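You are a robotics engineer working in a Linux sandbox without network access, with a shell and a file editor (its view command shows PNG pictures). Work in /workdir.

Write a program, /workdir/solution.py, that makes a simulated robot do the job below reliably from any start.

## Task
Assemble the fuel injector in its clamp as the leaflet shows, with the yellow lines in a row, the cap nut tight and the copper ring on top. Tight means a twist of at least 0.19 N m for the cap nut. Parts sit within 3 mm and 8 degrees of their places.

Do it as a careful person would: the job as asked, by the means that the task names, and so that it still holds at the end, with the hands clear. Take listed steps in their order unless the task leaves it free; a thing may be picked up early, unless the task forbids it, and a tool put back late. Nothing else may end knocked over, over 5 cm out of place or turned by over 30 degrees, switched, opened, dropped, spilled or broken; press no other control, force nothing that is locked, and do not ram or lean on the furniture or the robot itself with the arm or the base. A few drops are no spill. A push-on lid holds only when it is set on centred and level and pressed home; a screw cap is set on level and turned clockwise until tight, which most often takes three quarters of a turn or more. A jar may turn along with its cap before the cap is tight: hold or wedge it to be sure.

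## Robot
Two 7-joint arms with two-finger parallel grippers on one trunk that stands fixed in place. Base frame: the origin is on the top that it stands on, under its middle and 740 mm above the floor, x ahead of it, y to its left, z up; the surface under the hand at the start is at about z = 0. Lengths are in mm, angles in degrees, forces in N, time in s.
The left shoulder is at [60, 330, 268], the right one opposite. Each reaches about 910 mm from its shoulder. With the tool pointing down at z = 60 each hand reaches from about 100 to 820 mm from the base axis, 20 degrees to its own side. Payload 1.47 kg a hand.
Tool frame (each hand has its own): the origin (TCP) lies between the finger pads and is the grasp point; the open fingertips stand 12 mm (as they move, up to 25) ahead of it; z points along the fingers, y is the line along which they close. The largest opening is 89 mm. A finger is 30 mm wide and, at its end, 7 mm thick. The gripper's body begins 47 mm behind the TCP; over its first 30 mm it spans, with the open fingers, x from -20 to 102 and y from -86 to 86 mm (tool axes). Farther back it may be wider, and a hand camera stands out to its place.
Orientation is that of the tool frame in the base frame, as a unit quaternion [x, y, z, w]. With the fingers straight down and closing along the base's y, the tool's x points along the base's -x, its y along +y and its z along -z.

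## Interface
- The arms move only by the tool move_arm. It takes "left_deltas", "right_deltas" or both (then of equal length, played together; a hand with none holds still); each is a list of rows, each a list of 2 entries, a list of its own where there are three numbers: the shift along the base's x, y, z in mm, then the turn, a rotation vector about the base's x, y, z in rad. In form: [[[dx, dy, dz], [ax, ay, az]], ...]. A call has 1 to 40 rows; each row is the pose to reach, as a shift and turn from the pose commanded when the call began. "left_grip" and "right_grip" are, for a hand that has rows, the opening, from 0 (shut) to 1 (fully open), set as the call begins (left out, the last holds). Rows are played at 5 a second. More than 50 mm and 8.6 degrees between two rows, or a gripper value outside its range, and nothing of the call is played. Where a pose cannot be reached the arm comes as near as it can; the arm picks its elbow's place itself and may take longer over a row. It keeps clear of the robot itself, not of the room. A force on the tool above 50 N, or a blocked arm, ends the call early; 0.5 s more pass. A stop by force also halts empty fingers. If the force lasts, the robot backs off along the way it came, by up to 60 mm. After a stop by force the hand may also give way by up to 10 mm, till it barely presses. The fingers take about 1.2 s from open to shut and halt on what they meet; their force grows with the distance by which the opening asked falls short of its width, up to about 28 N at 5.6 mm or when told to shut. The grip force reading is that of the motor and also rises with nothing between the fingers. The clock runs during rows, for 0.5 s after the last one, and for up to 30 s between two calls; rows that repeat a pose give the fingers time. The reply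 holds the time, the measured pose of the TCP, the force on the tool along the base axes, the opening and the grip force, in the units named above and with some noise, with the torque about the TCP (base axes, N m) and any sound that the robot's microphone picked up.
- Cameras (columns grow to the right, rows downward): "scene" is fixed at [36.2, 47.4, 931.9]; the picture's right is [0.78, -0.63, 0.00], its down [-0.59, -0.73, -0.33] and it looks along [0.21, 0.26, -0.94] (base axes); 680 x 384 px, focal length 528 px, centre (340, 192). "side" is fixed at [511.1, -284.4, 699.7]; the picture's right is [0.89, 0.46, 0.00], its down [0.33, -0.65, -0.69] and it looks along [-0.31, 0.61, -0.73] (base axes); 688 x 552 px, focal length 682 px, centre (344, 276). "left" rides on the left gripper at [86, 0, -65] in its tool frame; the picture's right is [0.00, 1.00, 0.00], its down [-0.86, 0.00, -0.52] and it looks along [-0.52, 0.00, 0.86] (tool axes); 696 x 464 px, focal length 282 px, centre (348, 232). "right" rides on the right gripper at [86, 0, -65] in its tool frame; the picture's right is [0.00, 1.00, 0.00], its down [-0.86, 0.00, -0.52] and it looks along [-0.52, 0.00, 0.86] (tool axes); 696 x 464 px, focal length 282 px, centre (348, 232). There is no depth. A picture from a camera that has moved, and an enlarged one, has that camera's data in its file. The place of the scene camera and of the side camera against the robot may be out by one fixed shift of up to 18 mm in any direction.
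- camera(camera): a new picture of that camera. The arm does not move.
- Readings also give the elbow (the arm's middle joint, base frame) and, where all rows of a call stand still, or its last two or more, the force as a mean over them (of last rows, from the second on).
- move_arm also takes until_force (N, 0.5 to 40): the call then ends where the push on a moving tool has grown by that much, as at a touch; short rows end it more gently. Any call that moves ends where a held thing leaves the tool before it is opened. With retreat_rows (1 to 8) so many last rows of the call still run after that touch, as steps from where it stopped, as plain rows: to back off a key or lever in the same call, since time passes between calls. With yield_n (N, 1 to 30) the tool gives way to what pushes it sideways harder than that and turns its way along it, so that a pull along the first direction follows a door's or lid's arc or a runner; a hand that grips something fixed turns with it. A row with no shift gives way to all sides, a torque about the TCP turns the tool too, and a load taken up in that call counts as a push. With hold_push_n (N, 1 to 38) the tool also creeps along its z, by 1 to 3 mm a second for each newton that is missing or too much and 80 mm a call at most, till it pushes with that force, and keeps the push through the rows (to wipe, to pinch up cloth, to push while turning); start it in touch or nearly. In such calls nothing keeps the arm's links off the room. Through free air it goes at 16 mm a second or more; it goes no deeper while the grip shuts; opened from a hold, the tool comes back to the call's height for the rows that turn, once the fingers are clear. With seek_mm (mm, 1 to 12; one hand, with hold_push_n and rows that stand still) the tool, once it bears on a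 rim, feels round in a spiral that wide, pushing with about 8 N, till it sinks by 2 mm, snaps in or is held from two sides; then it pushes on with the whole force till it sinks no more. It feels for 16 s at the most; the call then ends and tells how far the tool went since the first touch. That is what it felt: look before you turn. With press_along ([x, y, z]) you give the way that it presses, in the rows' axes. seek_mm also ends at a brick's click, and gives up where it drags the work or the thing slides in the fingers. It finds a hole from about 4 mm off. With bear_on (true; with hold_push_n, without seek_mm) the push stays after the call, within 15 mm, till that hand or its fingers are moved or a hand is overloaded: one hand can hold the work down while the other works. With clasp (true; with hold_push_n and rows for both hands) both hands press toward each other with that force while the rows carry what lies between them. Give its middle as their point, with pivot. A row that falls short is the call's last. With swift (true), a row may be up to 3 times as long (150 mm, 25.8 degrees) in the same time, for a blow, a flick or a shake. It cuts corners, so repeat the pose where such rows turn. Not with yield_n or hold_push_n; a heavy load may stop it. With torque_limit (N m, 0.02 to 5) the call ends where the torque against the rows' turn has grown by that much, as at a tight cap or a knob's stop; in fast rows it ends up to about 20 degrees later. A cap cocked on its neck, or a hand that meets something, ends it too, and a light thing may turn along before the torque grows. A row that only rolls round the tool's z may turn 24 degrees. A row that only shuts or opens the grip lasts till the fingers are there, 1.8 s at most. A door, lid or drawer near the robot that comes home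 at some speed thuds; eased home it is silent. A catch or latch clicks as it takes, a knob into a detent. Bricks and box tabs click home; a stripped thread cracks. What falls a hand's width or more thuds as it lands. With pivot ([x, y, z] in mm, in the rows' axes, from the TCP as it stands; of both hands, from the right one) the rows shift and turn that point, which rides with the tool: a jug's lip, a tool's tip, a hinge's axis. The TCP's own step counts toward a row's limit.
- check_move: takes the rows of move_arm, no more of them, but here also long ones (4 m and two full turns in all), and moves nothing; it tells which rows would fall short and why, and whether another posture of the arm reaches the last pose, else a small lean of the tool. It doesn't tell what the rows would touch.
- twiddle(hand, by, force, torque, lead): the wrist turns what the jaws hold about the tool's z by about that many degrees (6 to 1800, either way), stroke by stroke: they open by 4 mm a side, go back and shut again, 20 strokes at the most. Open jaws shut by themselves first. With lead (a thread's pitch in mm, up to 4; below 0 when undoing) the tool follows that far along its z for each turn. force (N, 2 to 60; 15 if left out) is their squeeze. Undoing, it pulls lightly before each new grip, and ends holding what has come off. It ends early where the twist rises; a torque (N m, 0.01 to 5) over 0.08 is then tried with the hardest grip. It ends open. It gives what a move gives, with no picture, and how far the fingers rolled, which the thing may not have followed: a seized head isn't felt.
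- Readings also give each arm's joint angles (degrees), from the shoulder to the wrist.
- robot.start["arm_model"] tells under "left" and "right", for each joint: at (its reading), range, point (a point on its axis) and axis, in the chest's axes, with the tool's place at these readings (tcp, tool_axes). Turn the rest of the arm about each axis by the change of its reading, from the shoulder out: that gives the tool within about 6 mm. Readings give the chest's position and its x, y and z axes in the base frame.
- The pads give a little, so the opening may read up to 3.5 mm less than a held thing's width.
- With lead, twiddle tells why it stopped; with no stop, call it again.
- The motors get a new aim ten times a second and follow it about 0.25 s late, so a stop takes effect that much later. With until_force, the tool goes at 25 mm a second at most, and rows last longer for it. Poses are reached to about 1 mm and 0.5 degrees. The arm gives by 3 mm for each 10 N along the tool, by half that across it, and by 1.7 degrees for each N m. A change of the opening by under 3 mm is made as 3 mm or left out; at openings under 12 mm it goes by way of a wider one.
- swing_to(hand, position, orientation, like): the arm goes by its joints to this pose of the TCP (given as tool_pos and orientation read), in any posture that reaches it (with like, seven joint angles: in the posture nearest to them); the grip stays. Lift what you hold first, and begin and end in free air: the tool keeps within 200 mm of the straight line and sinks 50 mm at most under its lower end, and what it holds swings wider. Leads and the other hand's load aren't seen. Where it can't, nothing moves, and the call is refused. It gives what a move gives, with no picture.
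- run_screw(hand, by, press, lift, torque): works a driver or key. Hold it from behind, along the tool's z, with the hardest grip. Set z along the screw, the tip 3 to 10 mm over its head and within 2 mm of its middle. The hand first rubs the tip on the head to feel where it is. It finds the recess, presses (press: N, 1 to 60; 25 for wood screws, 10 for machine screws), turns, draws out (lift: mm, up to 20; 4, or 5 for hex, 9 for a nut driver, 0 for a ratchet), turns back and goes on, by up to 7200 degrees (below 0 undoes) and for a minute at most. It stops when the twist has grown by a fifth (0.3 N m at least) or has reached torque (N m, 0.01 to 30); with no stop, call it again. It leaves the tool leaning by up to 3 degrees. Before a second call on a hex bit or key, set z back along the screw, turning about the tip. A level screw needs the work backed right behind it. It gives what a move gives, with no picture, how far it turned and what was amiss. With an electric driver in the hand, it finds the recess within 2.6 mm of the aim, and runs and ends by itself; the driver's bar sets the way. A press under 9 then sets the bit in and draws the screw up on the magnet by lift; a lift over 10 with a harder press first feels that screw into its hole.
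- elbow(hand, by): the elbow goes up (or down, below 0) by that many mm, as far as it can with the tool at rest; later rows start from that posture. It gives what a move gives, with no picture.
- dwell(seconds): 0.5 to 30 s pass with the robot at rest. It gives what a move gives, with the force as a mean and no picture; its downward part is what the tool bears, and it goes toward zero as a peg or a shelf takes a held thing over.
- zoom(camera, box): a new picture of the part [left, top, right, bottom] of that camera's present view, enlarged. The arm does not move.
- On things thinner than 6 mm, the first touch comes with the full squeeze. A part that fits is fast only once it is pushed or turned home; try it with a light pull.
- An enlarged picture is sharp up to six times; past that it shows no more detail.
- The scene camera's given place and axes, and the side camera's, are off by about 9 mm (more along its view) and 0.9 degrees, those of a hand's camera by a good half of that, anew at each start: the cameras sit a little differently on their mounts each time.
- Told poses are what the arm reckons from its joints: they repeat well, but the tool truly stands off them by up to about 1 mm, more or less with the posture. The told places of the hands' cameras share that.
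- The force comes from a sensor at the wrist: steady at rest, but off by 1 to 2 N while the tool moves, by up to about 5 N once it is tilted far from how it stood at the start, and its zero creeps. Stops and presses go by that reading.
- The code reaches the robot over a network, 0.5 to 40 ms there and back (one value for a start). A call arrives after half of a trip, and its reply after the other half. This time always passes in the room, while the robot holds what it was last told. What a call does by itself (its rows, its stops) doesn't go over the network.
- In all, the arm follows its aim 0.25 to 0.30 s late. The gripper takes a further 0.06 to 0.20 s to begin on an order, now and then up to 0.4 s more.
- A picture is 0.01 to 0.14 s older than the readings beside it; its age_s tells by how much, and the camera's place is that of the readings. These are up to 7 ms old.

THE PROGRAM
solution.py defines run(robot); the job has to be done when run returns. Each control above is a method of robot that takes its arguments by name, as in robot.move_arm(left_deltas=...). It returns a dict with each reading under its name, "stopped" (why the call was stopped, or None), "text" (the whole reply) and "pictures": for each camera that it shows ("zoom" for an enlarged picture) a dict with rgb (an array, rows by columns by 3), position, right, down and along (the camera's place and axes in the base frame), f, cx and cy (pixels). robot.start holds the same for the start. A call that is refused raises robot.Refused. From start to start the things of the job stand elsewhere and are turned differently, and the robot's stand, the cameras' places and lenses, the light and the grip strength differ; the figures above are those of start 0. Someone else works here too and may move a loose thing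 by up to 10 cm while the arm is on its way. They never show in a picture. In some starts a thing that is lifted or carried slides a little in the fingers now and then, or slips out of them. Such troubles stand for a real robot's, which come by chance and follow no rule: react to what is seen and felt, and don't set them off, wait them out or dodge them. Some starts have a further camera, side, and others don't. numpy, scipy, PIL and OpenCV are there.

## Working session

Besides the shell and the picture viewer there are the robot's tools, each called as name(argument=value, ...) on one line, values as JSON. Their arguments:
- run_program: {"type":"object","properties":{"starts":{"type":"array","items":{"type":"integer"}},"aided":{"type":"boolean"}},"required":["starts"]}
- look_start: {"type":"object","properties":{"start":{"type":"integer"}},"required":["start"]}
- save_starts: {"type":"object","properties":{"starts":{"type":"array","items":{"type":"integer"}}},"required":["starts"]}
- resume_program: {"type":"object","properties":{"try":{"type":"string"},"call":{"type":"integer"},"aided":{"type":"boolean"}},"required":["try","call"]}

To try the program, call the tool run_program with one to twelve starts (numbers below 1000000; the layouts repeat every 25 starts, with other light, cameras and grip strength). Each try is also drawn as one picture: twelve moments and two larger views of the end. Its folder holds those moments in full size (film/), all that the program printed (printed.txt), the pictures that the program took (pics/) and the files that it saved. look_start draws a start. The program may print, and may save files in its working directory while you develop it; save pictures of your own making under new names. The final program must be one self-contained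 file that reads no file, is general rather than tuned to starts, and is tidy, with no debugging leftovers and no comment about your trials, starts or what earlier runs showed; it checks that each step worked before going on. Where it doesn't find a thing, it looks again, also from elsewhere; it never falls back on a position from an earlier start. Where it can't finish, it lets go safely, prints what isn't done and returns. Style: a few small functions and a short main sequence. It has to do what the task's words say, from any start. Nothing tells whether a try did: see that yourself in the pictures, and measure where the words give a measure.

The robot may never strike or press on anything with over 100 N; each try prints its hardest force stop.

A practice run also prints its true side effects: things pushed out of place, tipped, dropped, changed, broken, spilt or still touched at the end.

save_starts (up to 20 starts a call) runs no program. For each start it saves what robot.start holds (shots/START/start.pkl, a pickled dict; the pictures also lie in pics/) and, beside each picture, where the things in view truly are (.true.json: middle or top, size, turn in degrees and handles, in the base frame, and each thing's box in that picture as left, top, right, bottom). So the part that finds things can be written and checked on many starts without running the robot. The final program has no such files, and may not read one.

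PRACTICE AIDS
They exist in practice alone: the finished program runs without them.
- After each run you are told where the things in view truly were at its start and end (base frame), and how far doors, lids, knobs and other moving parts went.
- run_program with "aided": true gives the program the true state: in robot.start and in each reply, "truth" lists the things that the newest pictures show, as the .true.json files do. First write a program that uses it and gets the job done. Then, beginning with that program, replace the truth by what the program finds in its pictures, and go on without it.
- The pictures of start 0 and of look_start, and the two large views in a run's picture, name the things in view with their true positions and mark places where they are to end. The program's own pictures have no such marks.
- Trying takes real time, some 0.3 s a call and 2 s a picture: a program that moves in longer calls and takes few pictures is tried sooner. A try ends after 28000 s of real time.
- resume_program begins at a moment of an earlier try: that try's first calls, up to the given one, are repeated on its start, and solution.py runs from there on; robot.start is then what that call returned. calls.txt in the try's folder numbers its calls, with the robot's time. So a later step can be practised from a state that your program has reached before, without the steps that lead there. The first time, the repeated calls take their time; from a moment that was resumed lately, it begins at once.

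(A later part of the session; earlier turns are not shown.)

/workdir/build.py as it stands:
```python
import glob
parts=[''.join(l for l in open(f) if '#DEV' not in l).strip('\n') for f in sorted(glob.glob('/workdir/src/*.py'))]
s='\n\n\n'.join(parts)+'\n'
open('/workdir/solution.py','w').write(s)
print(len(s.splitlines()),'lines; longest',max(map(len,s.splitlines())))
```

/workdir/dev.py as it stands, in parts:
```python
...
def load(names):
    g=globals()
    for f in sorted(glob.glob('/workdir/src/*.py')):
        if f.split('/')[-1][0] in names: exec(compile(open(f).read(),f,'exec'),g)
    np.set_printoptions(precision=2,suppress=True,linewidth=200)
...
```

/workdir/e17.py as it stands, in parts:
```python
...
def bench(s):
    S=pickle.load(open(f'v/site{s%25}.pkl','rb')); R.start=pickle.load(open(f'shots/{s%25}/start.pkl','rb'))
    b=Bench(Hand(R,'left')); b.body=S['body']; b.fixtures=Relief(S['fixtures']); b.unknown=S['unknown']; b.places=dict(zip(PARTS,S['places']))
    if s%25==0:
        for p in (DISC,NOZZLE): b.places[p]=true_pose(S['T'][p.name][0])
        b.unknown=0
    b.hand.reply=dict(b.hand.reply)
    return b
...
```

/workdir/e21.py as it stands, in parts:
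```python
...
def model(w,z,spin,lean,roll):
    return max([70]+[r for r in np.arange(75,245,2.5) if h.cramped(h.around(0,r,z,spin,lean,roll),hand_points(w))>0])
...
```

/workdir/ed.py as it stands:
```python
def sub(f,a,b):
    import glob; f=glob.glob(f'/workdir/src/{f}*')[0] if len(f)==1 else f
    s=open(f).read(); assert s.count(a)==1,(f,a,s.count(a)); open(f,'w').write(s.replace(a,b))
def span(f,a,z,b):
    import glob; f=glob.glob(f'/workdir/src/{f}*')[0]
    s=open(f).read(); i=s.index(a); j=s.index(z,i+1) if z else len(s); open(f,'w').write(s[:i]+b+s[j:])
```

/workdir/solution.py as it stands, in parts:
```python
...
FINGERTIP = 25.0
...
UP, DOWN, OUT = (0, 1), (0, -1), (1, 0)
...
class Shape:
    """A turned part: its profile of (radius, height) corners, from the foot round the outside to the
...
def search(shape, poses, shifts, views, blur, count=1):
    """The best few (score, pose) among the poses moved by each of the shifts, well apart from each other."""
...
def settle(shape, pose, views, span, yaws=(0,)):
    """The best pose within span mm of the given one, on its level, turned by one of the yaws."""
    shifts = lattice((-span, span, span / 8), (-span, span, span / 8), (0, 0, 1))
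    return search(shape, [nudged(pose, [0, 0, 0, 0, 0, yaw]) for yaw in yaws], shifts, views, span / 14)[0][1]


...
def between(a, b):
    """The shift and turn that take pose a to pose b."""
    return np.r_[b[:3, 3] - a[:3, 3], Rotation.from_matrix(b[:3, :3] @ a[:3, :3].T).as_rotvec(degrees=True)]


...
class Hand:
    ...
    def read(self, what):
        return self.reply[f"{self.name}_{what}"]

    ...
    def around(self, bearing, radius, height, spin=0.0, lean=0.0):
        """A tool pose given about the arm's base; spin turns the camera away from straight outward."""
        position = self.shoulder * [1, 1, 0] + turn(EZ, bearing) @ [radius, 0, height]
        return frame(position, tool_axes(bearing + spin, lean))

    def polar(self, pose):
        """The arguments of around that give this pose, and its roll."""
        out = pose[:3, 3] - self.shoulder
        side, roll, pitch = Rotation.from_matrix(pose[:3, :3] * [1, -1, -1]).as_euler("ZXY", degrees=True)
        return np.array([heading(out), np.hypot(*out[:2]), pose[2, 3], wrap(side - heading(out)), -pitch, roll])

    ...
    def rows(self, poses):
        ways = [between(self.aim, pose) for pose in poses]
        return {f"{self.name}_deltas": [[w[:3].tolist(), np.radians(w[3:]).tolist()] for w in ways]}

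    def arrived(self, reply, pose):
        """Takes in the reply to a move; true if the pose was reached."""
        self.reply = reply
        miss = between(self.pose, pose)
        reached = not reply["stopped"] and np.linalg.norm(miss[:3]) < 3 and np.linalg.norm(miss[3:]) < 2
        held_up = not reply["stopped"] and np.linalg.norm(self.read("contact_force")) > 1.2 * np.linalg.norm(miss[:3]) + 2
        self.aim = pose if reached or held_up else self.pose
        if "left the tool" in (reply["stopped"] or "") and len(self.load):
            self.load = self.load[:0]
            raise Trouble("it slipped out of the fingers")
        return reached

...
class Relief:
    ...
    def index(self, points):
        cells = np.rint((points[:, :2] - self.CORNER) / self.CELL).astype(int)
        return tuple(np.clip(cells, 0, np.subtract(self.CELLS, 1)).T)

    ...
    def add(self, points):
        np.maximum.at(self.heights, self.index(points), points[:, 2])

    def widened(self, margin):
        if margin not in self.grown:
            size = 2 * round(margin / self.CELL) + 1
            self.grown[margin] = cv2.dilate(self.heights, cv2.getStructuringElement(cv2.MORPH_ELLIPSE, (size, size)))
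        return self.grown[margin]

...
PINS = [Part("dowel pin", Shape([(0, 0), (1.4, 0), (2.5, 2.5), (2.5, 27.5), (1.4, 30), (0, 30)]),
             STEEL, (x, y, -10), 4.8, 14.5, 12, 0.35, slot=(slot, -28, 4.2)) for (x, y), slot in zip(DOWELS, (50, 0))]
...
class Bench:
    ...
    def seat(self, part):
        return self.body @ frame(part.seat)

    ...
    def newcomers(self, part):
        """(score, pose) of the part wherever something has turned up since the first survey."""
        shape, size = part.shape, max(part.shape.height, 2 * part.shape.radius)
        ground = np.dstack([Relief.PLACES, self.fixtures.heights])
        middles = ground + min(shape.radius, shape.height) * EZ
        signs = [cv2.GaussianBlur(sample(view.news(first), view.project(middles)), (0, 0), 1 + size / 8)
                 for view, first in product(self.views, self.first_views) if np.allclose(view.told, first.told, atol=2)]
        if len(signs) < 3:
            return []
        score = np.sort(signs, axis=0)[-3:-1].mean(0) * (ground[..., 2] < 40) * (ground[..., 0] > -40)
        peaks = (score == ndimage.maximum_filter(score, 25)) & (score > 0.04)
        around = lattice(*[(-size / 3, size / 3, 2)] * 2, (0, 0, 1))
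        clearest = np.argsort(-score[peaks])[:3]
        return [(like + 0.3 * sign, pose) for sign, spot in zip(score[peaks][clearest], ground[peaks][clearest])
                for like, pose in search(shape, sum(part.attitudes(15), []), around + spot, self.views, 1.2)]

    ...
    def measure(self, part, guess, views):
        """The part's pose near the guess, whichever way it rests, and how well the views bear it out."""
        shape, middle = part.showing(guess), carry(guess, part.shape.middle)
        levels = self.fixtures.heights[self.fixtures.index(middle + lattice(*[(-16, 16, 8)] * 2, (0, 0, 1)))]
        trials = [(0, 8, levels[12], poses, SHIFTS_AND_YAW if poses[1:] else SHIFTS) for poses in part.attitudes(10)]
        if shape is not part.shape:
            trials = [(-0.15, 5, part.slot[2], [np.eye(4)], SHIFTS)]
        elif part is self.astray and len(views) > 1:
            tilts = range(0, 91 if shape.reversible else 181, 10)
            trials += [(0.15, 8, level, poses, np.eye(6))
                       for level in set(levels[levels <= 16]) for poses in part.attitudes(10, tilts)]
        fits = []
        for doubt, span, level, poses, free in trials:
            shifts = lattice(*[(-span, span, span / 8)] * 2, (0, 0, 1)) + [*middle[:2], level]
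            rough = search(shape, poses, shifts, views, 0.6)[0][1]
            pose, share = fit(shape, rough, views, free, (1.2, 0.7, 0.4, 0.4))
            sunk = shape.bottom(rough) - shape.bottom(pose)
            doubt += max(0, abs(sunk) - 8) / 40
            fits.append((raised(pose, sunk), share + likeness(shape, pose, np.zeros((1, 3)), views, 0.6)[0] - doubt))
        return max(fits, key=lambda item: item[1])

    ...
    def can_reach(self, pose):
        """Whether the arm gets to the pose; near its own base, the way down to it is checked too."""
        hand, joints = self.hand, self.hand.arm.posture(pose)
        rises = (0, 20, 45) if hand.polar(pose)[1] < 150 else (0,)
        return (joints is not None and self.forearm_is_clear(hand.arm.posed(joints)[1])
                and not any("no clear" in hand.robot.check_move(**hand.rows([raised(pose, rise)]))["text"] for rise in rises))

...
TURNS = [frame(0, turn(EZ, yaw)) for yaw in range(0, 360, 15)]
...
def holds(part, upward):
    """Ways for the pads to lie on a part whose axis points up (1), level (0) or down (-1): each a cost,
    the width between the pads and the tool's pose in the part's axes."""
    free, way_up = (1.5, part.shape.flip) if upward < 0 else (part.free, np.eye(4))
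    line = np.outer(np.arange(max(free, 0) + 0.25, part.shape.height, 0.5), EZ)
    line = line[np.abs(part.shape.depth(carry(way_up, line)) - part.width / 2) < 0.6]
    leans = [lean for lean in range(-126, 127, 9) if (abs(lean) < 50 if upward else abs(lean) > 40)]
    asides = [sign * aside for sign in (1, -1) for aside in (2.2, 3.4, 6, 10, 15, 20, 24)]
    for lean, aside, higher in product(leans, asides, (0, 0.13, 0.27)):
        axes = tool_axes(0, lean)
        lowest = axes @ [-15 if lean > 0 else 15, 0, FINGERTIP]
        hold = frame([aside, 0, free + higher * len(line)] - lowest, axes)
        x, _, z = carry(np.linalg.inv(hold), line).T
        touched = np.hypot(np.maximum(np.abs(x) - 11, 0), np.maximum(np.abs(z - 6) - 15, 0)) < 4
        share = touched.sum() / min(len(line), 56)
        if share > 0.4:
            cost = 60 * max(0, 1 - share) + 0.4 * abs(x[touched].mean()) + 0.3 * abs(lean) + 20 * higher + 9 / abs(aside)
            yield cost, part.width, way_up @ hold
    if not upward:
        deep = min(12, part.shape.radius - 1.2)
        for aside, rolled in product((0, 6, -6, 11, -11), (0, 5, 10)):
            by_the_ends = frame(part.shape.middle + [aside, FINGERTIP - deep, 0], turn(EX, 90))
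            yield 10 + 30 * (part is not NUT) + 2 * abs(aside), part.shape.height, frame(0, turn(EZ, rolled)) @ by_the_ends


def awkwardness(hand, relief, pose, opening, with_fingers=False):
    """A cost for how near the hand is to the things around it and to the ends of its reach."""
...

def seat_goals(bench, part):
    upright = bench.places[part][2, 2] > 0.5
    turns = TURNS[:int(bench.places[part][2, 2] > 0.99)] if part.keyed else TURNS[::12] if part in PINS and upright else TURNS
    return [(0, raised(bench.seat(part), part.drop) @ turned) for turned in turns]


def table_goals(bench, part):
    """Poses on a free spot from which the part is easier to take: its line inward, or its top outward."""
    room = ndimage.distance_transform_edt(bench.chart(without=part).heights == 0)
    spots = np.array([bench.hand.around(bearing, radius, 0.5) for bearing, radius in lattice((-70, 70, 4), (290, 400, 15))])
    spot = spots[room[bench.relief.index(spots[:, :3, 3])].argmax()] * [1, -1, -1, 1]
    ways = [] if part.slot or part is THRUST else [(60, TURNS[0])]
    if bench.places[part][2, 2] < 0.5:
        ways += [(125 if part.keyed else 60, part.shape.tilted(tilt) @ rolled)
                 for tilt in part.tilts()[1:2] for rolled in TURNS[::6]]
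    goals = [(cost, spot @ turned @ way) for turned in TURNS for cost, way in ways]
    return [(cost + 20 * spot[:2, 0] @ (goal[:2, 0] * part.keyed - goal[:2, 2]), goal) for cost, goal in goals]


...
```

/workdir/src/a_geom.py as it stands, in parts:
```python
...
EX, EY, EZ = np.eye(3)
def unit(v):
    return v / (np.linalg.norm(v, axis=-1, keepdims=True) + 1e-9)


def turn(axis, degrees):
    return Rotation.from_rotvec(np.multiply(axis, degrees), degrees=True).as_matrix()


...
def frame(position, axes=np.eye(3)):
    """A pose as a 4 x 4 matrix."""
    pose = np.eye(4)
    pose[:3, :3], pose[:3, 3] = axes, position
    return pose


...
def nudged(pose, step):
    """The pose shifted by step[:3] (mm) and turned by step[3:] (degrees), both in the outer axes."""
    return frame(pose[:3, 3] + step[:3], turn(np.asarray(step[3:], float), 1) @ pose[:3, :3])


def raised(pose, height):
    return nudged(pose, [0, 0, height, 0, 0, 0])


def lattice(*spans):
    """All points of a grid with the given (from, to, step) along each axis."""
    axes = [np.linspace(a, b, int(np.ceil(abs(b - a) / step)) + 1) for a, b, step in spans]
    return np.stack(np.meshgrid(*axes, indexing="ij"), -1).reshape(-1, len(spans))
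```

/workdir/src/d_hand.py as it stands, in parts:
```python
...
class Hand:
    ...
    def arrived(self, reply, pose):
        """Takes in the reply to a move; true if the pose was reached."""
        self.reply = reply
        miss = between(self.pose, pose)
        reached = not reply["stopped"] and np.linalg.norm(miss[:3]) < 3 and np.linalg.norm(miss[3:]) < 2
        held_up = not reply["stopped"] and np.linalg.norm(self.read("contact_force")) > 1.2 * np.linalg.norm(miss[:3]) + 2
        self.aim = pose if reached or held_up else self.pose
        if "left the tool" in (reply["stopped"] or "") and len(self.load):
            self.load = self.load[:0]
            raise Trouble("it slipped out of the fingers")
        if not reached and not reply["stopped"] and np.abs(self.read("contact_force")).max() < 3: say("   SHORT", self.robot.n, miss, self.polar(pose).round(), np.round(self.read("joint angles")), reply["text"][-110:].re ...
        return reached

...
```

```bash
cd /workdir && awk 'length>120 {print length": "$0}' solution.py | sed 's/: */: /'
```

```text
124: poses, shifts = [frame(position, turn(EZ, yaw)) for yaw in range(0, 360, 15)], lattice(*[(-36, 36, 1.8)] * 2, (0, 0, 1))
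125: self.at, self.axes, self.hinges = np.array(model["at"]), unit(np.array(model["axis"])), np.add(model["point"], chest)
122: self.tool = frame(np.add(model["tcp"], chest), Rotation.from_matrix(np.transpose(model["tool_axes"])).as_matrix())
122: held_up = not reply["stopped"] and np.linalg.norm(self.read("contact_force")) > 1.2 * np.linalg.norm(miss[:3]) + 2
123: off_table = ndimage.distance_transform_edt(cv2.fillConvexPoly(bare, cv2.convexHull(cv2.findNonZero(bare)), 1) == 0)
121: return Shape([(0, 0), (outer, 0), (outer, height), (0, height)], [(0, 0, 0, inner, DOWN), (0, 0, height, inner, UP)])
121: *((x, 0, 8, 43, 0, 32) for x in (-20, 20)), *((x, y, 0, 0, 7, 18) for x in (-39, 39) for y in (-48, 48))]
122: NOZZLE = Part("nozzle", Shape([(0, 0), (17.35, 0), (17.35, 18.4), (8.9, 18.4), (8.9, 49), (3.3, 56), (1.2, 60), (0, 60)]),
125: return sighting[0] ** 2 + sum(score ** 2 for score, pose in sightings if np.linalg.norm(pose - sighting[1]) < 35)
126: and not any("no clear" in hand.robot.check_move(**hand.rows([raised(pose, rise)]))["text"] for rise in rises))
121: cost = 60 * max(0, 1 - share) + 0.4 * abs(x[touched].mean()) + 0.3 * abs(lean) + 20 * higher + 9 / abs(aside)
123: yield 10 + 30 * (part is not NUT) + 2 * abs(aside), part.shape.height, frame(0, turn(EZ, rolled)) @ by_the_ends
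121: found.append((cost + 8 * fall + awkwardness(hand, relief, place, width + 8), raised(goal, fall)))
122: return sum(np.clip(relief.widened(margin)[relief.index(solid + share * shift)] - solid[:, 2], 0, 6).mean() / share
121: costs = [sum(awkwardness(bench.hand, relief, end, 0, True) for end in (pose, frame(shift) @ pose)) for pose in poses]
126: turns = TURNS[:int(bench.places[part][2, 2] > 0.99)] if part.keyed else TURNS[::12] if part in PINS and upright else TURNS
124: spots = np.array([bench.hand.around(bearing, radius, 0.5) for bearing, radius in lattice((-70, 70, 4), (290, 400, 15))])
```

```bash
cd /workdir && python - <<'E'
from ed import *
sub('c','''poses, shifts = [frame(position, turn(EZ, yaw)) for yaw in range(0, 360, 15)], lattice(*[(-36, 36, 1.8)] * 2, (0, 0, 1))''','''poses, shifts = [frame(position, turn(EZ, yaw)) for yaw in range(0, 360, 15)], square(36, 1.8)''')
sub('c','shifts = lattice((-span, span, span / 8), (-span, span, span / 8), (0, 0, 1))\n    return search(shape, [nudged(pose, [0, 0, 0, 0, 0, yaw]) for yaw in yaws], shifts, views, span / 14)[0][1]','poses = [nudged(pose, [0, 0, 0, 0, 0, yaw]) for yaw in yaws]\n    return search(shape, poses, square(span, span / 8), views, span / 14)[0][1]')
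open('src/a_geom.py','a').write('''

def square(half, step):
    """The points of a level grid about the origin."""
    return lattice((-half, half, step), (-half, half, step), (0, 0, 1))
''')
sub('g','lattice(*[(-size / 3, size / 3, 2)] * 2, (0, 0, 1))','square(size / 3, 2)')
sub('g','lattice(*[(-16, 16, 8)] * 2, (0, 0, 1))','square(16, 8)')
sub('g','''            shifts = lattice(*[(-span, span, span / 8)] * 2, (0, 0, 1)) + [*middle[:2], level]
            rough = search(shape, poses, shifts, views, 0.6)[0][1]''','''            rough = search(shape, poses, square(span, span / 8) + [*middle[:2], level], views, 0.6)[0][1]''')
sub('d','''        self.at, self.axes, self.hinges = np.array(model["at"]), unit(np.array(model["axis"])), np.add(model["point"], chest)
        self.tool = frame(np.add(model["tcp"], chest), Rotation.from_matrix(np.transpose(model["tool_axes"])).as_matrix())
''','''        self.at, self.axes = np.array(model["at"]), unit(np.array(model["axis"]))
        axes = Rotation.from_matrix(np.transpose(model["tool_axes"])).as_matrix()
        self.hinges, self.tool = np.add(model["point"], chest), frame(np.add(model["tcp"], chest), axes)
''')
sub('d','''        miss = between(self.pose, pose)
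        reached = not reply["stopped"] and np.linalg.norm(miss[:3]) < 3 and np.linalg.norm(miss[3:]) < 2
        held_up = not reply["stopped"] and np.linalg.norm(self.read("contact_force")) > 1.2 * np.linalg.norm(miss[:3]) + 2
''','''        shift, angle = np.linalg.norm(between(self.pose, pose).reshape(2, 3), axis=1)
        reached = not reply["stopped"] and shift < 3 and angle < 2
        held_up = not reply["stopped"] and np.linalg.norm(self.read("contact_force")) > 1.2 * shift + 2
''')
sub('d','self.robot.n, miss, self.polar(pose).round(), np.round(self.read("joint angles")), reply["text"][-110:].replace("\\n", "|"))','self.robot.n, between(self.pose, pose), self.polar(pose).round(), np.round(self.read("joint angles")))')
sub('e','''        off_table = ndimage.distance_transform_edt(cv2.fillConvexPoly(bare, cv2.convexHull(cv2.findNonZero(bare)), 1) == 0)
        heights[(off_table * cls.CELL > 50) & (cls.PLACES[..., 1] > 650)] = 1000
''','''        table = cv2.fillConvexPoly(bare, cv2.convexHull(cv2.findNonZero(bare)), 1)
        wall = (ndimage.distance_transform_edt(table == 0) * cls.CELL > 50) & (cls.PLACES[..., 1] > 650)
        heights[wall] = 1000
''')
sub('f','''    return Shape([(0, 0), (outer, 0), (outer, height), (0, height)], [(0, 0, 0, inner, DOWN), (0, 0, height, inner, UP)])''','''    return Shape([(0, 0), (outer, 0), (outer, height), (0, height)],
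                 [(0, 0, 0, inner, DOWN), (0, 0, height, inner, UP)])''')
sub('f','''for x in (-20, 20)), *((x, y''','''for x in (-20, 20)),
                *((x, y''')
sub('f','(8.9, 49), (3.3, 56), (1.2, 60), (0, 60)]),','(8.9, 49),\n                               (3.3, 56), (1.2, 60), (0, 60)]),')
sub('g','''            return sighting[0] ** 2 + sum(score ** 2 for score, pose in sightings if np.linalg.norm(pose - sighting[1]) < 35)''','''            near = [score for score, pose in sightings if np.linalg.norm(pose - sighting[1]) < 35]
            return np.square([sighting[0], *near]).sum()''')
sub('g','''        rises = (0, 20, 45) if hand.polar(pose)[1] < 150 else (0,)
''','''        way = [raised(pose, rise) for rise in (0, 20, 45)] if hand.polar(pose)[1] < 150 else [pose]
''')
sub('g','hand.rows([raised(pose, rise)]))["text"] for rise in rises))','hand.rows([step]))["text"] for step in way))')
sub('h','''            cost = 60 * max(0, 1 - share) + 0.4 * abs(x[touched].mean()) + 0.3 * abs(lean) + 20 * higher + 9 / abs(aside)
            yield cost,''','''            looseness = 60 * max(0, 1 - share) + 0.4 * abs(x[touched].mean()) + 9 / abs(aside)
            yield looseness + 0.3 * abs(lean) + 20 * higher,''')
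sub('h','''            by_the_ends = frame(part.shape.middle + [aside, FINGERTIP - deep, 0], turn(EX, 90))
''','''            by_the_ends = frame(part.shape.middle, turn(EZ, rolled)) @ frame([aside, FINGERTIP - deep, 0], turn(EX, 90))
''')
sub('h','part.shape.height, frame(0, turn(EZ, rolled)) @ by_the_ends','part.shape.height, by_the_ends')
sub('h','''                        found.append((cost + 8 * fall + awkwardness(hand, relief, place, width + 8), raised(goal, fall)))''','''                        cost += 8 * fall + awkwardness(hand, relief, place, width + 8)
                        found.append((cost, raised(goal, fall)))''')
sub('h','''        return sum(np.clip(relief.widened(margin)[relief.index(solid + share * shift)] - solid[:, 2], 0, 6).mean() / share
                   for share, margin in''','''        return sum(np.clip(relief.widened(margin)[relief.index(solid + t * shift)] - solid[:, 2], 0, 6).mean() / t
                   for t, margin in''')
sub('h','costs = [sum(awkwardness(bench.hand, relief, end, 0, True) for end in (pose, frame(shift) @ pose)) for pose in poses]','costs = [sum(awkwardness(bench.hand, relief, frame(t * shift) @ pose, 0, True) for t in (0, 1)) for pose in poses]')
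span('h','def seat_goals','def table_goals','''def seat_goals(bench, part):
    """Poses at which the part may be let go over its seat; a keyed part has to stand upright first."""
    upright, turns = bench.places[part][2, 2] > 0.99, TURNS
    if part.keyed:
        turns = TURNS[:1] if upright else []
    elif part in PINS and upright:
        turns = TURNS[::12]
    return [(0, raised(bench.seat(part), part.drop) @ turned) for turned in turns]


''')
sub('h','[bench.hand.around(bearing, radius, 0.5) for bearing, radius in lattice','[bench.hand.around(*place, 0.5) for place in lattice')
E
python build.py && python -c "import solution" && cp solution.py final1.py
```

```text
1413 lines; longest 120
```

run_program(starts=[1001,1003,1005,1007,1008,1017])

```text
start 1001: the program ran to its end; ended at 726 s after 523 calls; force stops 0; side effects: none; picture: runs/045_start1001/film.png
truly, at the start (base frame, mm): spacer sleeve middle [153.0, 518.0, 7.0], turned -5.0 degrees; spring middle [333.0, 474.0, 32.0], turned -28.0 degrees; thrust piece middle [180.0, 209.0, 10.0], turned -27.0 degrees; stop disc middle [212.0, 507.0, 6.0], turned 14.0 degrees; nozzle needle middle [291.0, 580.0, 31.0], turned -87.0 degrees; nozzle middle [363.0, 339.0, 30.0], turned 133.0 degrees; copper ring middle [265.0, 224.0, 18.0], turned -93.0 degrees; cap nut middle [183.0, 364.0, 22.0], turned 23.0 degrees; injector leaflet middle [520.0, 256.0, 133.0], turned -85.0 degrees; valve bonnet middle [331.0, -77.0, 23.0], turned -84.0 degrees; corroded disc middle [445.0, -106.0, 37.0], turned -84.0 degrees; ring peg middle [265.0, 224.0, 11.0], turned -93.0 degrees; new disc middle [335.0, -213.0, 37.0], turned -84.0 degrees
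truly, at the end (base frame, mm): spring middle [269.0, 329.0, 73.0], turned -27.0 degrees; thrust piece middle [269.0, 329.0, 90.0], turned 20.0 degrees; stop disc middle [269.0, 328.0, 106.0], turned -84.0 degrees; nozzle needle middle [269.0, 328.0, 127.0], turned -125.0 degrees; nozzle middle [269.0, 328.0, 142.0], turned -85.0 degrees; copper ring middle [269.0, 327.0, 144.0], turned -41.0 degrees; cap nut middle [269.0, 328.0, 112.0], turned 157.0 degrees; ring peg middle [265.0, 224.0, 11.0], turned -93.0 degrees; injector leaflet middle [520.0, 256.0, 133.0], turned -85.0 degrees; parts holder middle [322.0, 531.0, 14.0], turned -86.0 degrees; new disc middle [335.0, -213.0, 37.0], turned -84.0 degrees; scrap tray middle [384.0, -590.0, 15.0], turned -84.0 degrees; valve leaflet middle [635.0, -358.0, 133.0], turned -84.0 degrees
The injector is assembled and its cap nut is tight.

start 1003: the program ran to its end; ended at 711 s after 448 calls; force stops 0; side effects: none; picture: runs/045_start1003/film.png
truly, at the start (base frame, mm): spacer sleeve middle [160.0, 461.0, 7.0], turned 106.0 degrees; spring middle [301.0, 700.0, 8.0], turned 112.0 degrees; thrust piece middle [286.0, 409.0, 10.0], turned -94.0 degrees; dowel pin middle [229.0, 556.0, 19.0], turned -80.0 degrees; stop disc middle [52.0, 523.0, 6.0], turned -162.0 degrees; nozzle needle middle [211.0, 654.0, 31.0], turned -80.0 degrees; nozzle middle [24.0, 418.0, 30.0], turned 137.0 degrees; copper ring middle [173.0, 135.0, 18.0], turned -83.0 degrees; cap nut middle [294.0, 241.0, 22.0], turned -154.0 degrees; corroded disc middle [366.0, -47.0, 37.0], turned -86.0 degrees; valve bonnet middle [254.0, -14.0, 23.0], turned -86.0 degrees; parts holder middle [248.0, 610.0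, 14.0], turned -80.0 degrees; new disc middle [252.0, -149.0, 37.0], turned -86.0 degrees; ring peg middle [173.0, 135.0, 11.0], turned -83.0 degrees
truly, at the end (base frame, mm): spacer sleeve middle [208.0, 395.0, 51.0], turned 22.0 degrees; spring middle [209.0, 394.0, 73.0], turned -141.0 degrees; thrust piece middle [209.0, 394.0, 90.0], turned -89.0 degrees; stop disc middle [209.0, 394.0, 106.0], turned -86.0 degrees; nozzle needle middle [209.0, 394.0, 127.0], turned -122.0 degrees; nozzle middle [208.0, 395.0, 142.0], turned -86.0 degrees; copper ring middle [209.0, 394.0, 144.0], turned -3.0 degrees; cap nut middle [208.0, 394.0, 112.0], turned -21.0 degrees; injector leaflet middle [458.0, 435.0, 133.0], turned -87.0 degrees; parts holder middle [248.0, 610.0, 14.0], turned -80.0 degrees; valve leaflet middle [546.0, -306.0, 133.0], turned -86.0 degrees; scrap tray middle [286.0, -528.0, 15.0], turned -86.0 degrees; ring peg middle [173.0, 135.0, 11.0], turned -83.0 degrees; new disc middle [252.0, -149.0, 37.0], turned -86.0 degrees
The injector is assembled and its cap nut is tight.

start 1005: the program ran to its end; ended at 1496 s after 901 calls; force stops 0; side effects: none; picture: runs/045_start1005/film.png
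truly, at the start (base frame, mm): spacer sleeve middle [75.0, 696.0, 7.0], turned -85.0 degrees; spring middle [57.0, 435.0, 16.0], turned 147.0 degrees; thrust piece middle [257.0, 457.0, 10.0], turned 166.0 degrees; dowel pin middle [171.0, 551.0, 19.0], turned -97.0 degrees; stop disc middle [333.0, 237.0, 6.0], turned -160.0 degrees; nozzle needle middle [183.0, 650.0, 31.0], turned -97.0 degrees; nozzle middle [155.0, 279.0, 30.0], turned -86.0 degrees; copper ring middle [247.0, 199.0, 18.0], turned -104.0 degrees; cap nut middle [123.0, 43.0, 22.0], turned 48.0 degrees; corroded disc middle [339.0, -35.0, 37.0], turned -85.0 degrees; valve bonnet middle [226.0, -4.0, 23.0], turned -85.0 degrees; ring peg middle [247.0, 199.0, 11.0], turned -104.0 degrees; parts holder middle [205.0, 597.0, 14.0], turned -97.0 degrees; new disc middle [227.0, -139.0, 37.0], turned -85.0 degrees
truly, at the end (base frame, mm): thrust piece middle [173.0, 403.0, 90.0], turned 127.0 degrees; dowel pin middle [170.0, 391.0, 105.0], turned -152.0 degrees; stop disc middle [173.0, 404.0, 106.0], turned -84.0 degrees; nozzle needle middle [173.0, 404.0, 127.0], turned -138.0 degrees; nozzle middle [173.0, 404.0, 142.0], turned -84.0 degrees; copper ring middle [173.0, 403.0, 144.0], turned 19.0 degrees; cap nut middle [173.0, 403.0, 112.0], turned 29.0 degrees; injector leaflet middle [403.0, 534.0, 133.0], turned -82.0 degrees; parts holder middle [205.0, 597.0, 14.0], turned -97.0 degrees; ring peg middle [247.0, 199.0, 11.0], turned -104.0 degrees; valve leaflet middle [523.0, -291.0, 133.0], turned -85.0 degrees; scrap tray middle [267.0, -517.0, 15.0], turned -85.0 degrees; new disc middle [227.0, -139.0, 37.0], turned -85.0 degrees
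The dowel pin: it slipped out of the fingers.
The stop disc: it slipped out of the fingers.
The stop disc: it is no longer where it was.
The stop disc: it slipped out of the fingers.
The nozzle: it would not go in.
The copper ring: it slipped out of the fingers.
The injector is assembled and its cap nut is tight.

start 1007: the program ran to its end; ended at 807 s after 531 calls; force stops 0; side effects: none; picture: runs/045_start1007/film.png
truly, at the start (base frame, mm): spacer sleeve middle [268.0, 526.0, 8.0], turned -75.0 degrees; spring middle [127.0, 520.0, 16.0], turned -101.0 degrees; thrust piece middle [255.0, 651.0, 10.0], turned -27.0 degrees; dowel pin middle [173.0, 533.0, 19.0], turned -76.0 degrees; dowel pin middle [185.0, 484.0, 19.0], turned -76.0 degrees; stop disc middle [164.0, 254.0, 6.0], turned 133.0 degrees; nozzle needle middle [161.0, 581.0, 31.0], turned -76.0 degrees; nozzle middle [321.0, 471.0, 30.0], turned 84.0 degrees; copper ring middle [94.0, 223.0, 18.0], turned -42.0 degrees; cap nut middle [430.0, 200.0, 22.0], turned -20.0 degrees; valve bonnet middle [359.0, -24.0, 23.0], turned -76.0 degrees; corroded disc middle [475.0, -37.0, 37.0], turned -76.0 degrees; new disc middle [381.0, -158.0, 37.0], turned -76.0 degrees; parts holder middle [200.0, 539.0, 14.0], turned -76.0 degrees
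truly, at the end (base frame, mm): spacer sleeve middle [242.0, 370.0, 51.0], turned -105.0 degrees; spring middle [242.0, 369.0, 73.0], turned -121.0 degrees; thrust piece middle [243.0, 369.0, 90.0], turned -70.0 degrees; dowel pin middle [235.0, 380.0, 105.0], turned -124.0 degrees; dowel pin middle [241.0, 357.0, 105.0], turned -107.0 degrees; nozzle needle middle [242.0, 369.0, 127.0], turned -137.0 degrees; nozzle middle [242.0, 369.0, 142.0], turned -79.0 degrees; copper ring middle [242.0, 369.0, 144.0], turned 48.0 degrees; cap nut middle [242.0, 369.0, 112.0], turned -64.0 degrees; parts holder middle [200.0, 539.0, 14.0], turned -76.0 degrees; injector leaflet middle [461.0, 537.0, 133.0], turned -73.0 degrees; ring peg middle [94.0, 223.0, 11.0], turned -42.0 degrees; scrap tray middle [481.0, -524.0, 15.0], turned -76.0 degrees; new disc middle [381.0, -158.0, 37.0], turned -76.0 degrees
The nozzle: the camera could not be brought there.
The injector is assembled and its cap nut is tight.

start 1008: the program ran to its end; ended at 735 s after 517 calls; force stops 0; side effects: none; picture: runs/045_start1008/film.png
truly, at the start (base frame, mm): spacer sleeve middle [256.0, 577.0, 8.0], turned 24.0 degrees; spring middle [256.0, 361.0, 16.0], turned -98.0 degrees; thrust piece middle [376.0, 314.0, 10.0], turned 115.0 degrees; dowel pin middle [286.0, 491.0, 19.0], turned -87.0 degrees; dowel pin middle [288.0, 441.0, 19.0], turned -87.0 degrees; stop disc middle [330.0, 88.0, 6.0], turned -49.0 degrees; nozzle needle middle [283.0, 541.0, 31.0], turned -87.0 degrees; nozzle middle [274.0, 153.0, 30.0], turned -61.0 degrees; copper ring middle [189.0, 44.0, 18.0], turned -80.0 degrees; cap nut middle [163.0, 279.0, 22.0], turned -85.0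 degrees; valve leaflet middle [494.0, -471.0, 133.0], turned -98.0 degrees; corroded disc middle [370.0, -180.0, 37.0], turned -98.0 degrees; new disc middle [238.0, -258.0, 37.0], turned -98.0 degrees; valve bonnet middle [267.0, -125.0, 23.0], turned -98.0 degrees; parts holder middle [314.0, 492.0, 14.0], turned -87.0 degrees
truly, at the end (base frame, mm): spacer sleeve middle [304.0, 283.0, 51.0], turned 33.0 degrees; spring middle [304.0, 283.0, 73.0], turned -86.0 degrees; thrust piece middle [305.0, 284.0, 90.0], turned 30.0 degrees; dowel pin middle [298.0, 272.0, 105.0], turned -127.0 degrees; stop disc middle [304.0, 283.0, 106.0], turned -99.0 degrees; nozzle needle middle [304.0, 284.0, 127.0], turned -140.0 degrees; nozzle middle [305.0, 284.0, 142.0], turned -98.0 degrees; copper ring middle [305.0, 284.0, 144.0], turned -26.0 degrees; cap nut middle [304.0, 283.0, 112.0], turned -163.0 degrees; injector leaflet middle [506.0, 308.0, 133.0], turned -97.0 degrees; valve leaflet middle [494.0, -471.0, 133.0], turned -98.0 degrees; parts holder middle [314.0, 492.0, 14.0], turned -87.0 degrees; new disc middle [238.0, -258.0, 37.0], turned -98.0 degrees; ring peg middle [189.0, 44.0, 11.0], turned -80.0 degrees; corroded disc middle [370.0, -180.0, 37.0], turned -98.0 degrees; scrap tray middle [194.0, -635.0, 15.0], turned -98.0 degrees
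The injector is assembled and its cap nut is tight.

start 1017: the program ran to its end; ended at 611 s after 413 calls; force stops 0; side effects: none; picture: runs/045_start1017/film.png
truly, at the start (base frame, mm): spacer sleeve middle [471.0, 514.0, 7.0], turned 8.0 degrees; spring middle [307.0, 562.0, 16.0], turned 143.0 degrees; thrust piece middle [225.0, 349.0, 10.0], turned -143.0 degrees; dowel pin middle [345.0, 423.0, 19.0], turned -100.0 degrees; dowel pin middle [337.0, 374.0, 19.0], turned -100.0 degrees; stop disc middle [482.0, 303.0, 6.0], turned -51.0 degrees; nozzle needle middle [354.0, 472.0, 31.0], turned -100.0 degrees; nozzle middle [248.0, 292.0, 30.0], turned -70.0 degrees; copper ring middle [361.0, 128.0, 18.0], turned -91.0 degrees; cap nut middle [464.0, 129.0, 22.0], turned -46.0 degrees; parts holder middle [373.0, 418.0, 14.0], turned -100.0 degrees; ring peg middle [361.0, 128.0, 11.0], turned -91.0 degrees; injector leaflet middle [634.0, 241.0, 133.0], turned -93.0 degrees; valve bonnet middle [342.0, -155.0, 23.0], turned -94.0 degrees; corroded disc middle [449.0, -202.0, 37.0], turned -94.0 degrees
truly, at the end (base frame, mm): spacer sleeve middle [352.0, 256.0, 51.0], turned -45.0 degrees; spring middle [351.0, 256.0, 73.0], turned 86.0 degrees; thrust piece middle [351.0, 255.0, 90.0], turned -168.0 degrees; dowel pin middle [348.0, 268.0, 105.0], turned -119.0 degrees; dowel pin middle [346.0, 244.0, 105.0], turned -120.0 degrees; stop disc middle [351.0, 256.0, 106.0], turned -94.0 degrees; nozzle needle middle [351.0, 256.0, 127.0], turned -143.0 degrees; nozzle middle [351.0, 256.0, 142.0], turned -94.0 degrees; copper ring middle [351.0, 256.0, 144.0], turned -79.0 degrees; cap nut middle [351.0, 256.0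, 112.0], turned -95.0 degrees; ring peg middle [361.0, 128.0, 11.0], turned -91.0 degrees; parts holder middle [373.0, 418.0, 14.0], turned -100.0 degrees; injector leaflet middle [634.0, 241.0, 133.0], turned -93.0 degrees; new disc middle [323.0, -289.0, 37.0], turned -94.0 degrees; valve leaflet middle [594.0, -483.0, 133.0], turned -94.0 degrees; corroded disc middle [449.0, -202.0, 37.0], turned -94.0 degrees
The injector is assembled and its cap nut is tight.
```

```bash
cd /workdir; ls runs/045_start1005 runs/045_start1005/film; ls runs/045_start1005/pics | wc -l; ls runs/045_start1005/pics | tail -4
```

```text
runs/045_start1005:
calls.txt
film
film.png
pics
printed.txt
solution.py

runs/045_start1005/film:
00_0s.png
01_34s.png
02_98s.png
03_154s.png
04_217s.png
05_302s.png
06_437s.png
07_616s.png
08_835s.png
09_1058s.png
10_1304s.png
11_1496s.png
272
954_zoom.json
954_zoom.png
958_zoom.json
958_zoom.png
```

View /workdir/runs/045_start1005/film.png

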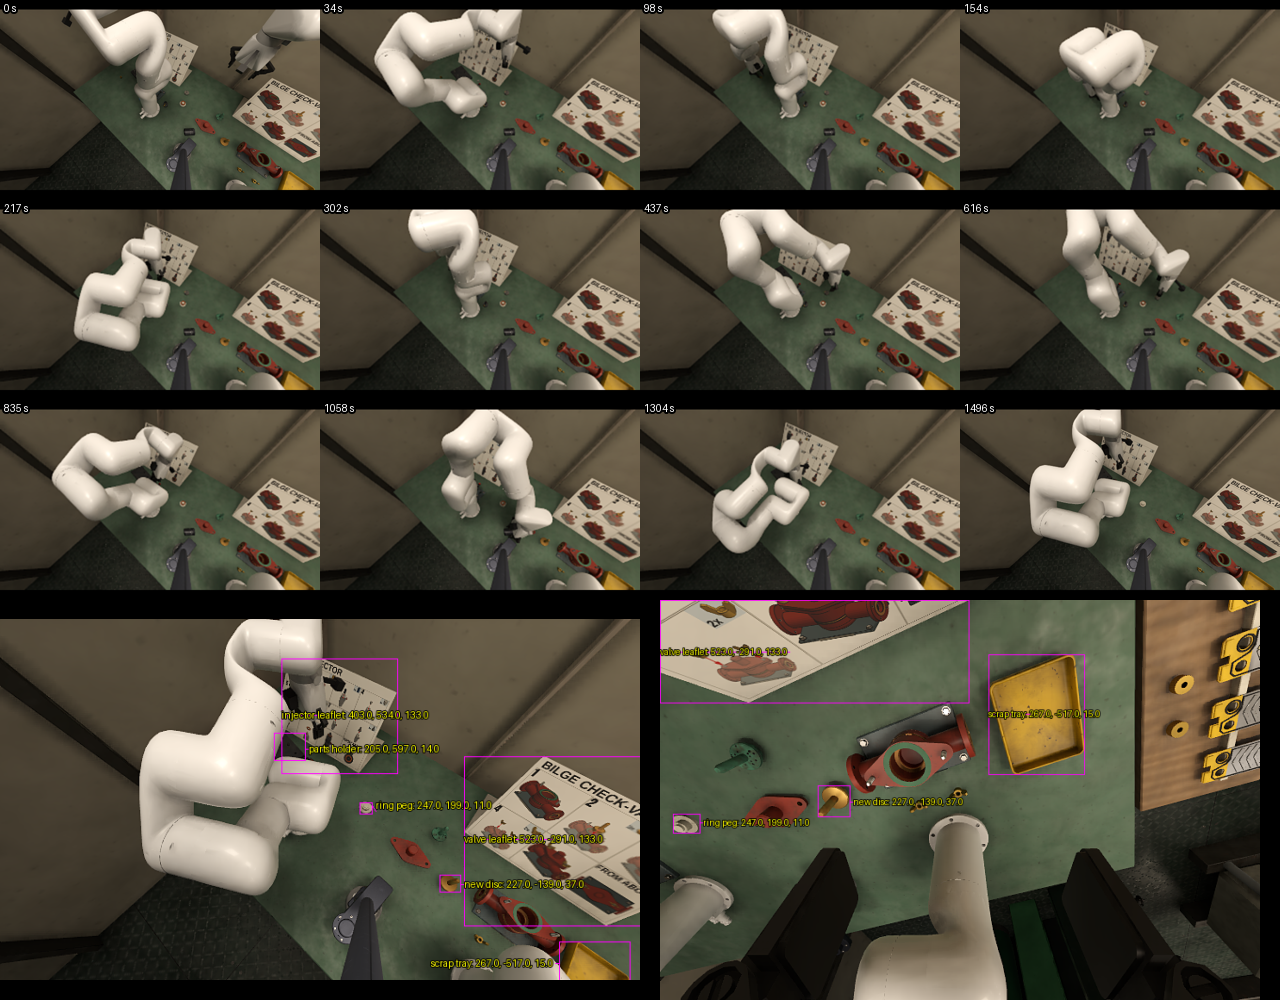

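```bash
cd /workdir && cat runs/045_start1005/pics/958_zoom.json | tr -d ' \n' | cut -c1-400; echo; cat > seats.py <<'E'
# contact sheet of seat close-ups: seats.py RUN
import sys,glob,json,pickle,cv2,numpy as np
rows=[]
for d in sorted(sum((glob.glob(f'runs/{r}*') for r in sys.argv[1:]),[])):
    s=int(d.split('start')[1]); B=pickle.load(open(f'v/site{s%25}.pkl','rb'))['body'][:3,3]; G=[]; last=-99
    for f in sorted(glob.glob(d+'/pics/*_zoom.json'),key=lambda f:int(f.split('/')[-1].split('_')[0])):
        j=json.load(open(f)); n=int(f.split('/')[-1].split('_')[0]); im=cv2.imread(f[:-4]+'png'); H,W=im.shape[:2]
        ray=np.array(j['along'])+np.array(j['right'])*(W/2-j['cx'])/j['f']+np.array(j['down'])*(H/2-j['cy'])/j['f']; p=np.array(j['position'])
        if min(np.linalg.norm((p+ray*(z-p[2])/ray[2]-B)[:2]) for z in range(55,175,3))<6:
            c=cv2.resize(im[H//2-160:H//2+160,W//2-160:W//2+160],(100,100),interpolation=cv2.INTER_AREA); c=np.uint8((c/255)**0.7*255)
            if n-last<12: G[-1]=c
            else: G.append(c)
            last=n
    G=[g for g in G][-15:]; row=np.hstack(G+[np.zeros((100,100,3),np.uint8)]*(15-len(G))); cv2.putText(row,str(s),(2,12),0,0.45,(0,255,255)); rows.append(row)
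cv2.imwrite('v/a.png',np.vstack(rows))
E
python seats.py 045
```

```text
{"position":[291.8,408.3,280.1],"right":[-0.2055,-0.9786,0.0003],"down":[-0.838,0.1762,0.5166],"along":[-0.5055,0.106,-0.8563],"f":862.2,"cx":186.2,"cy":56.5,"age_s":0.03}
```

View /workdir/v/a.png

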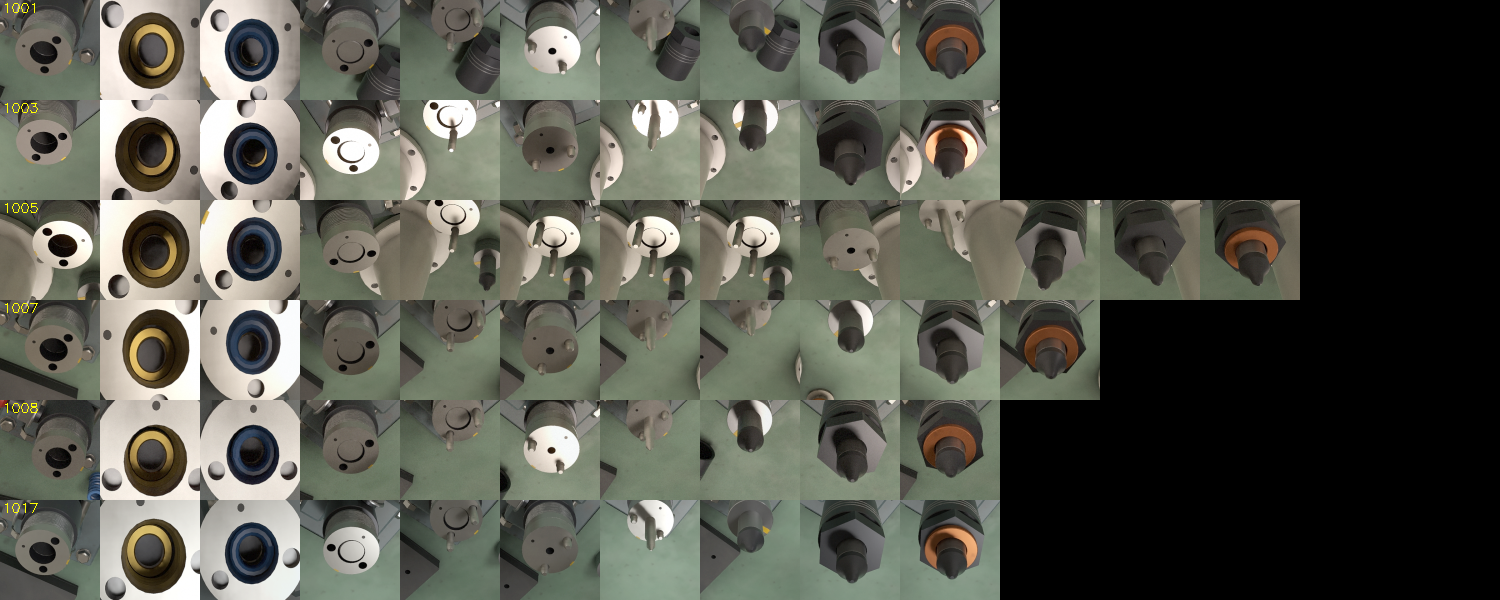

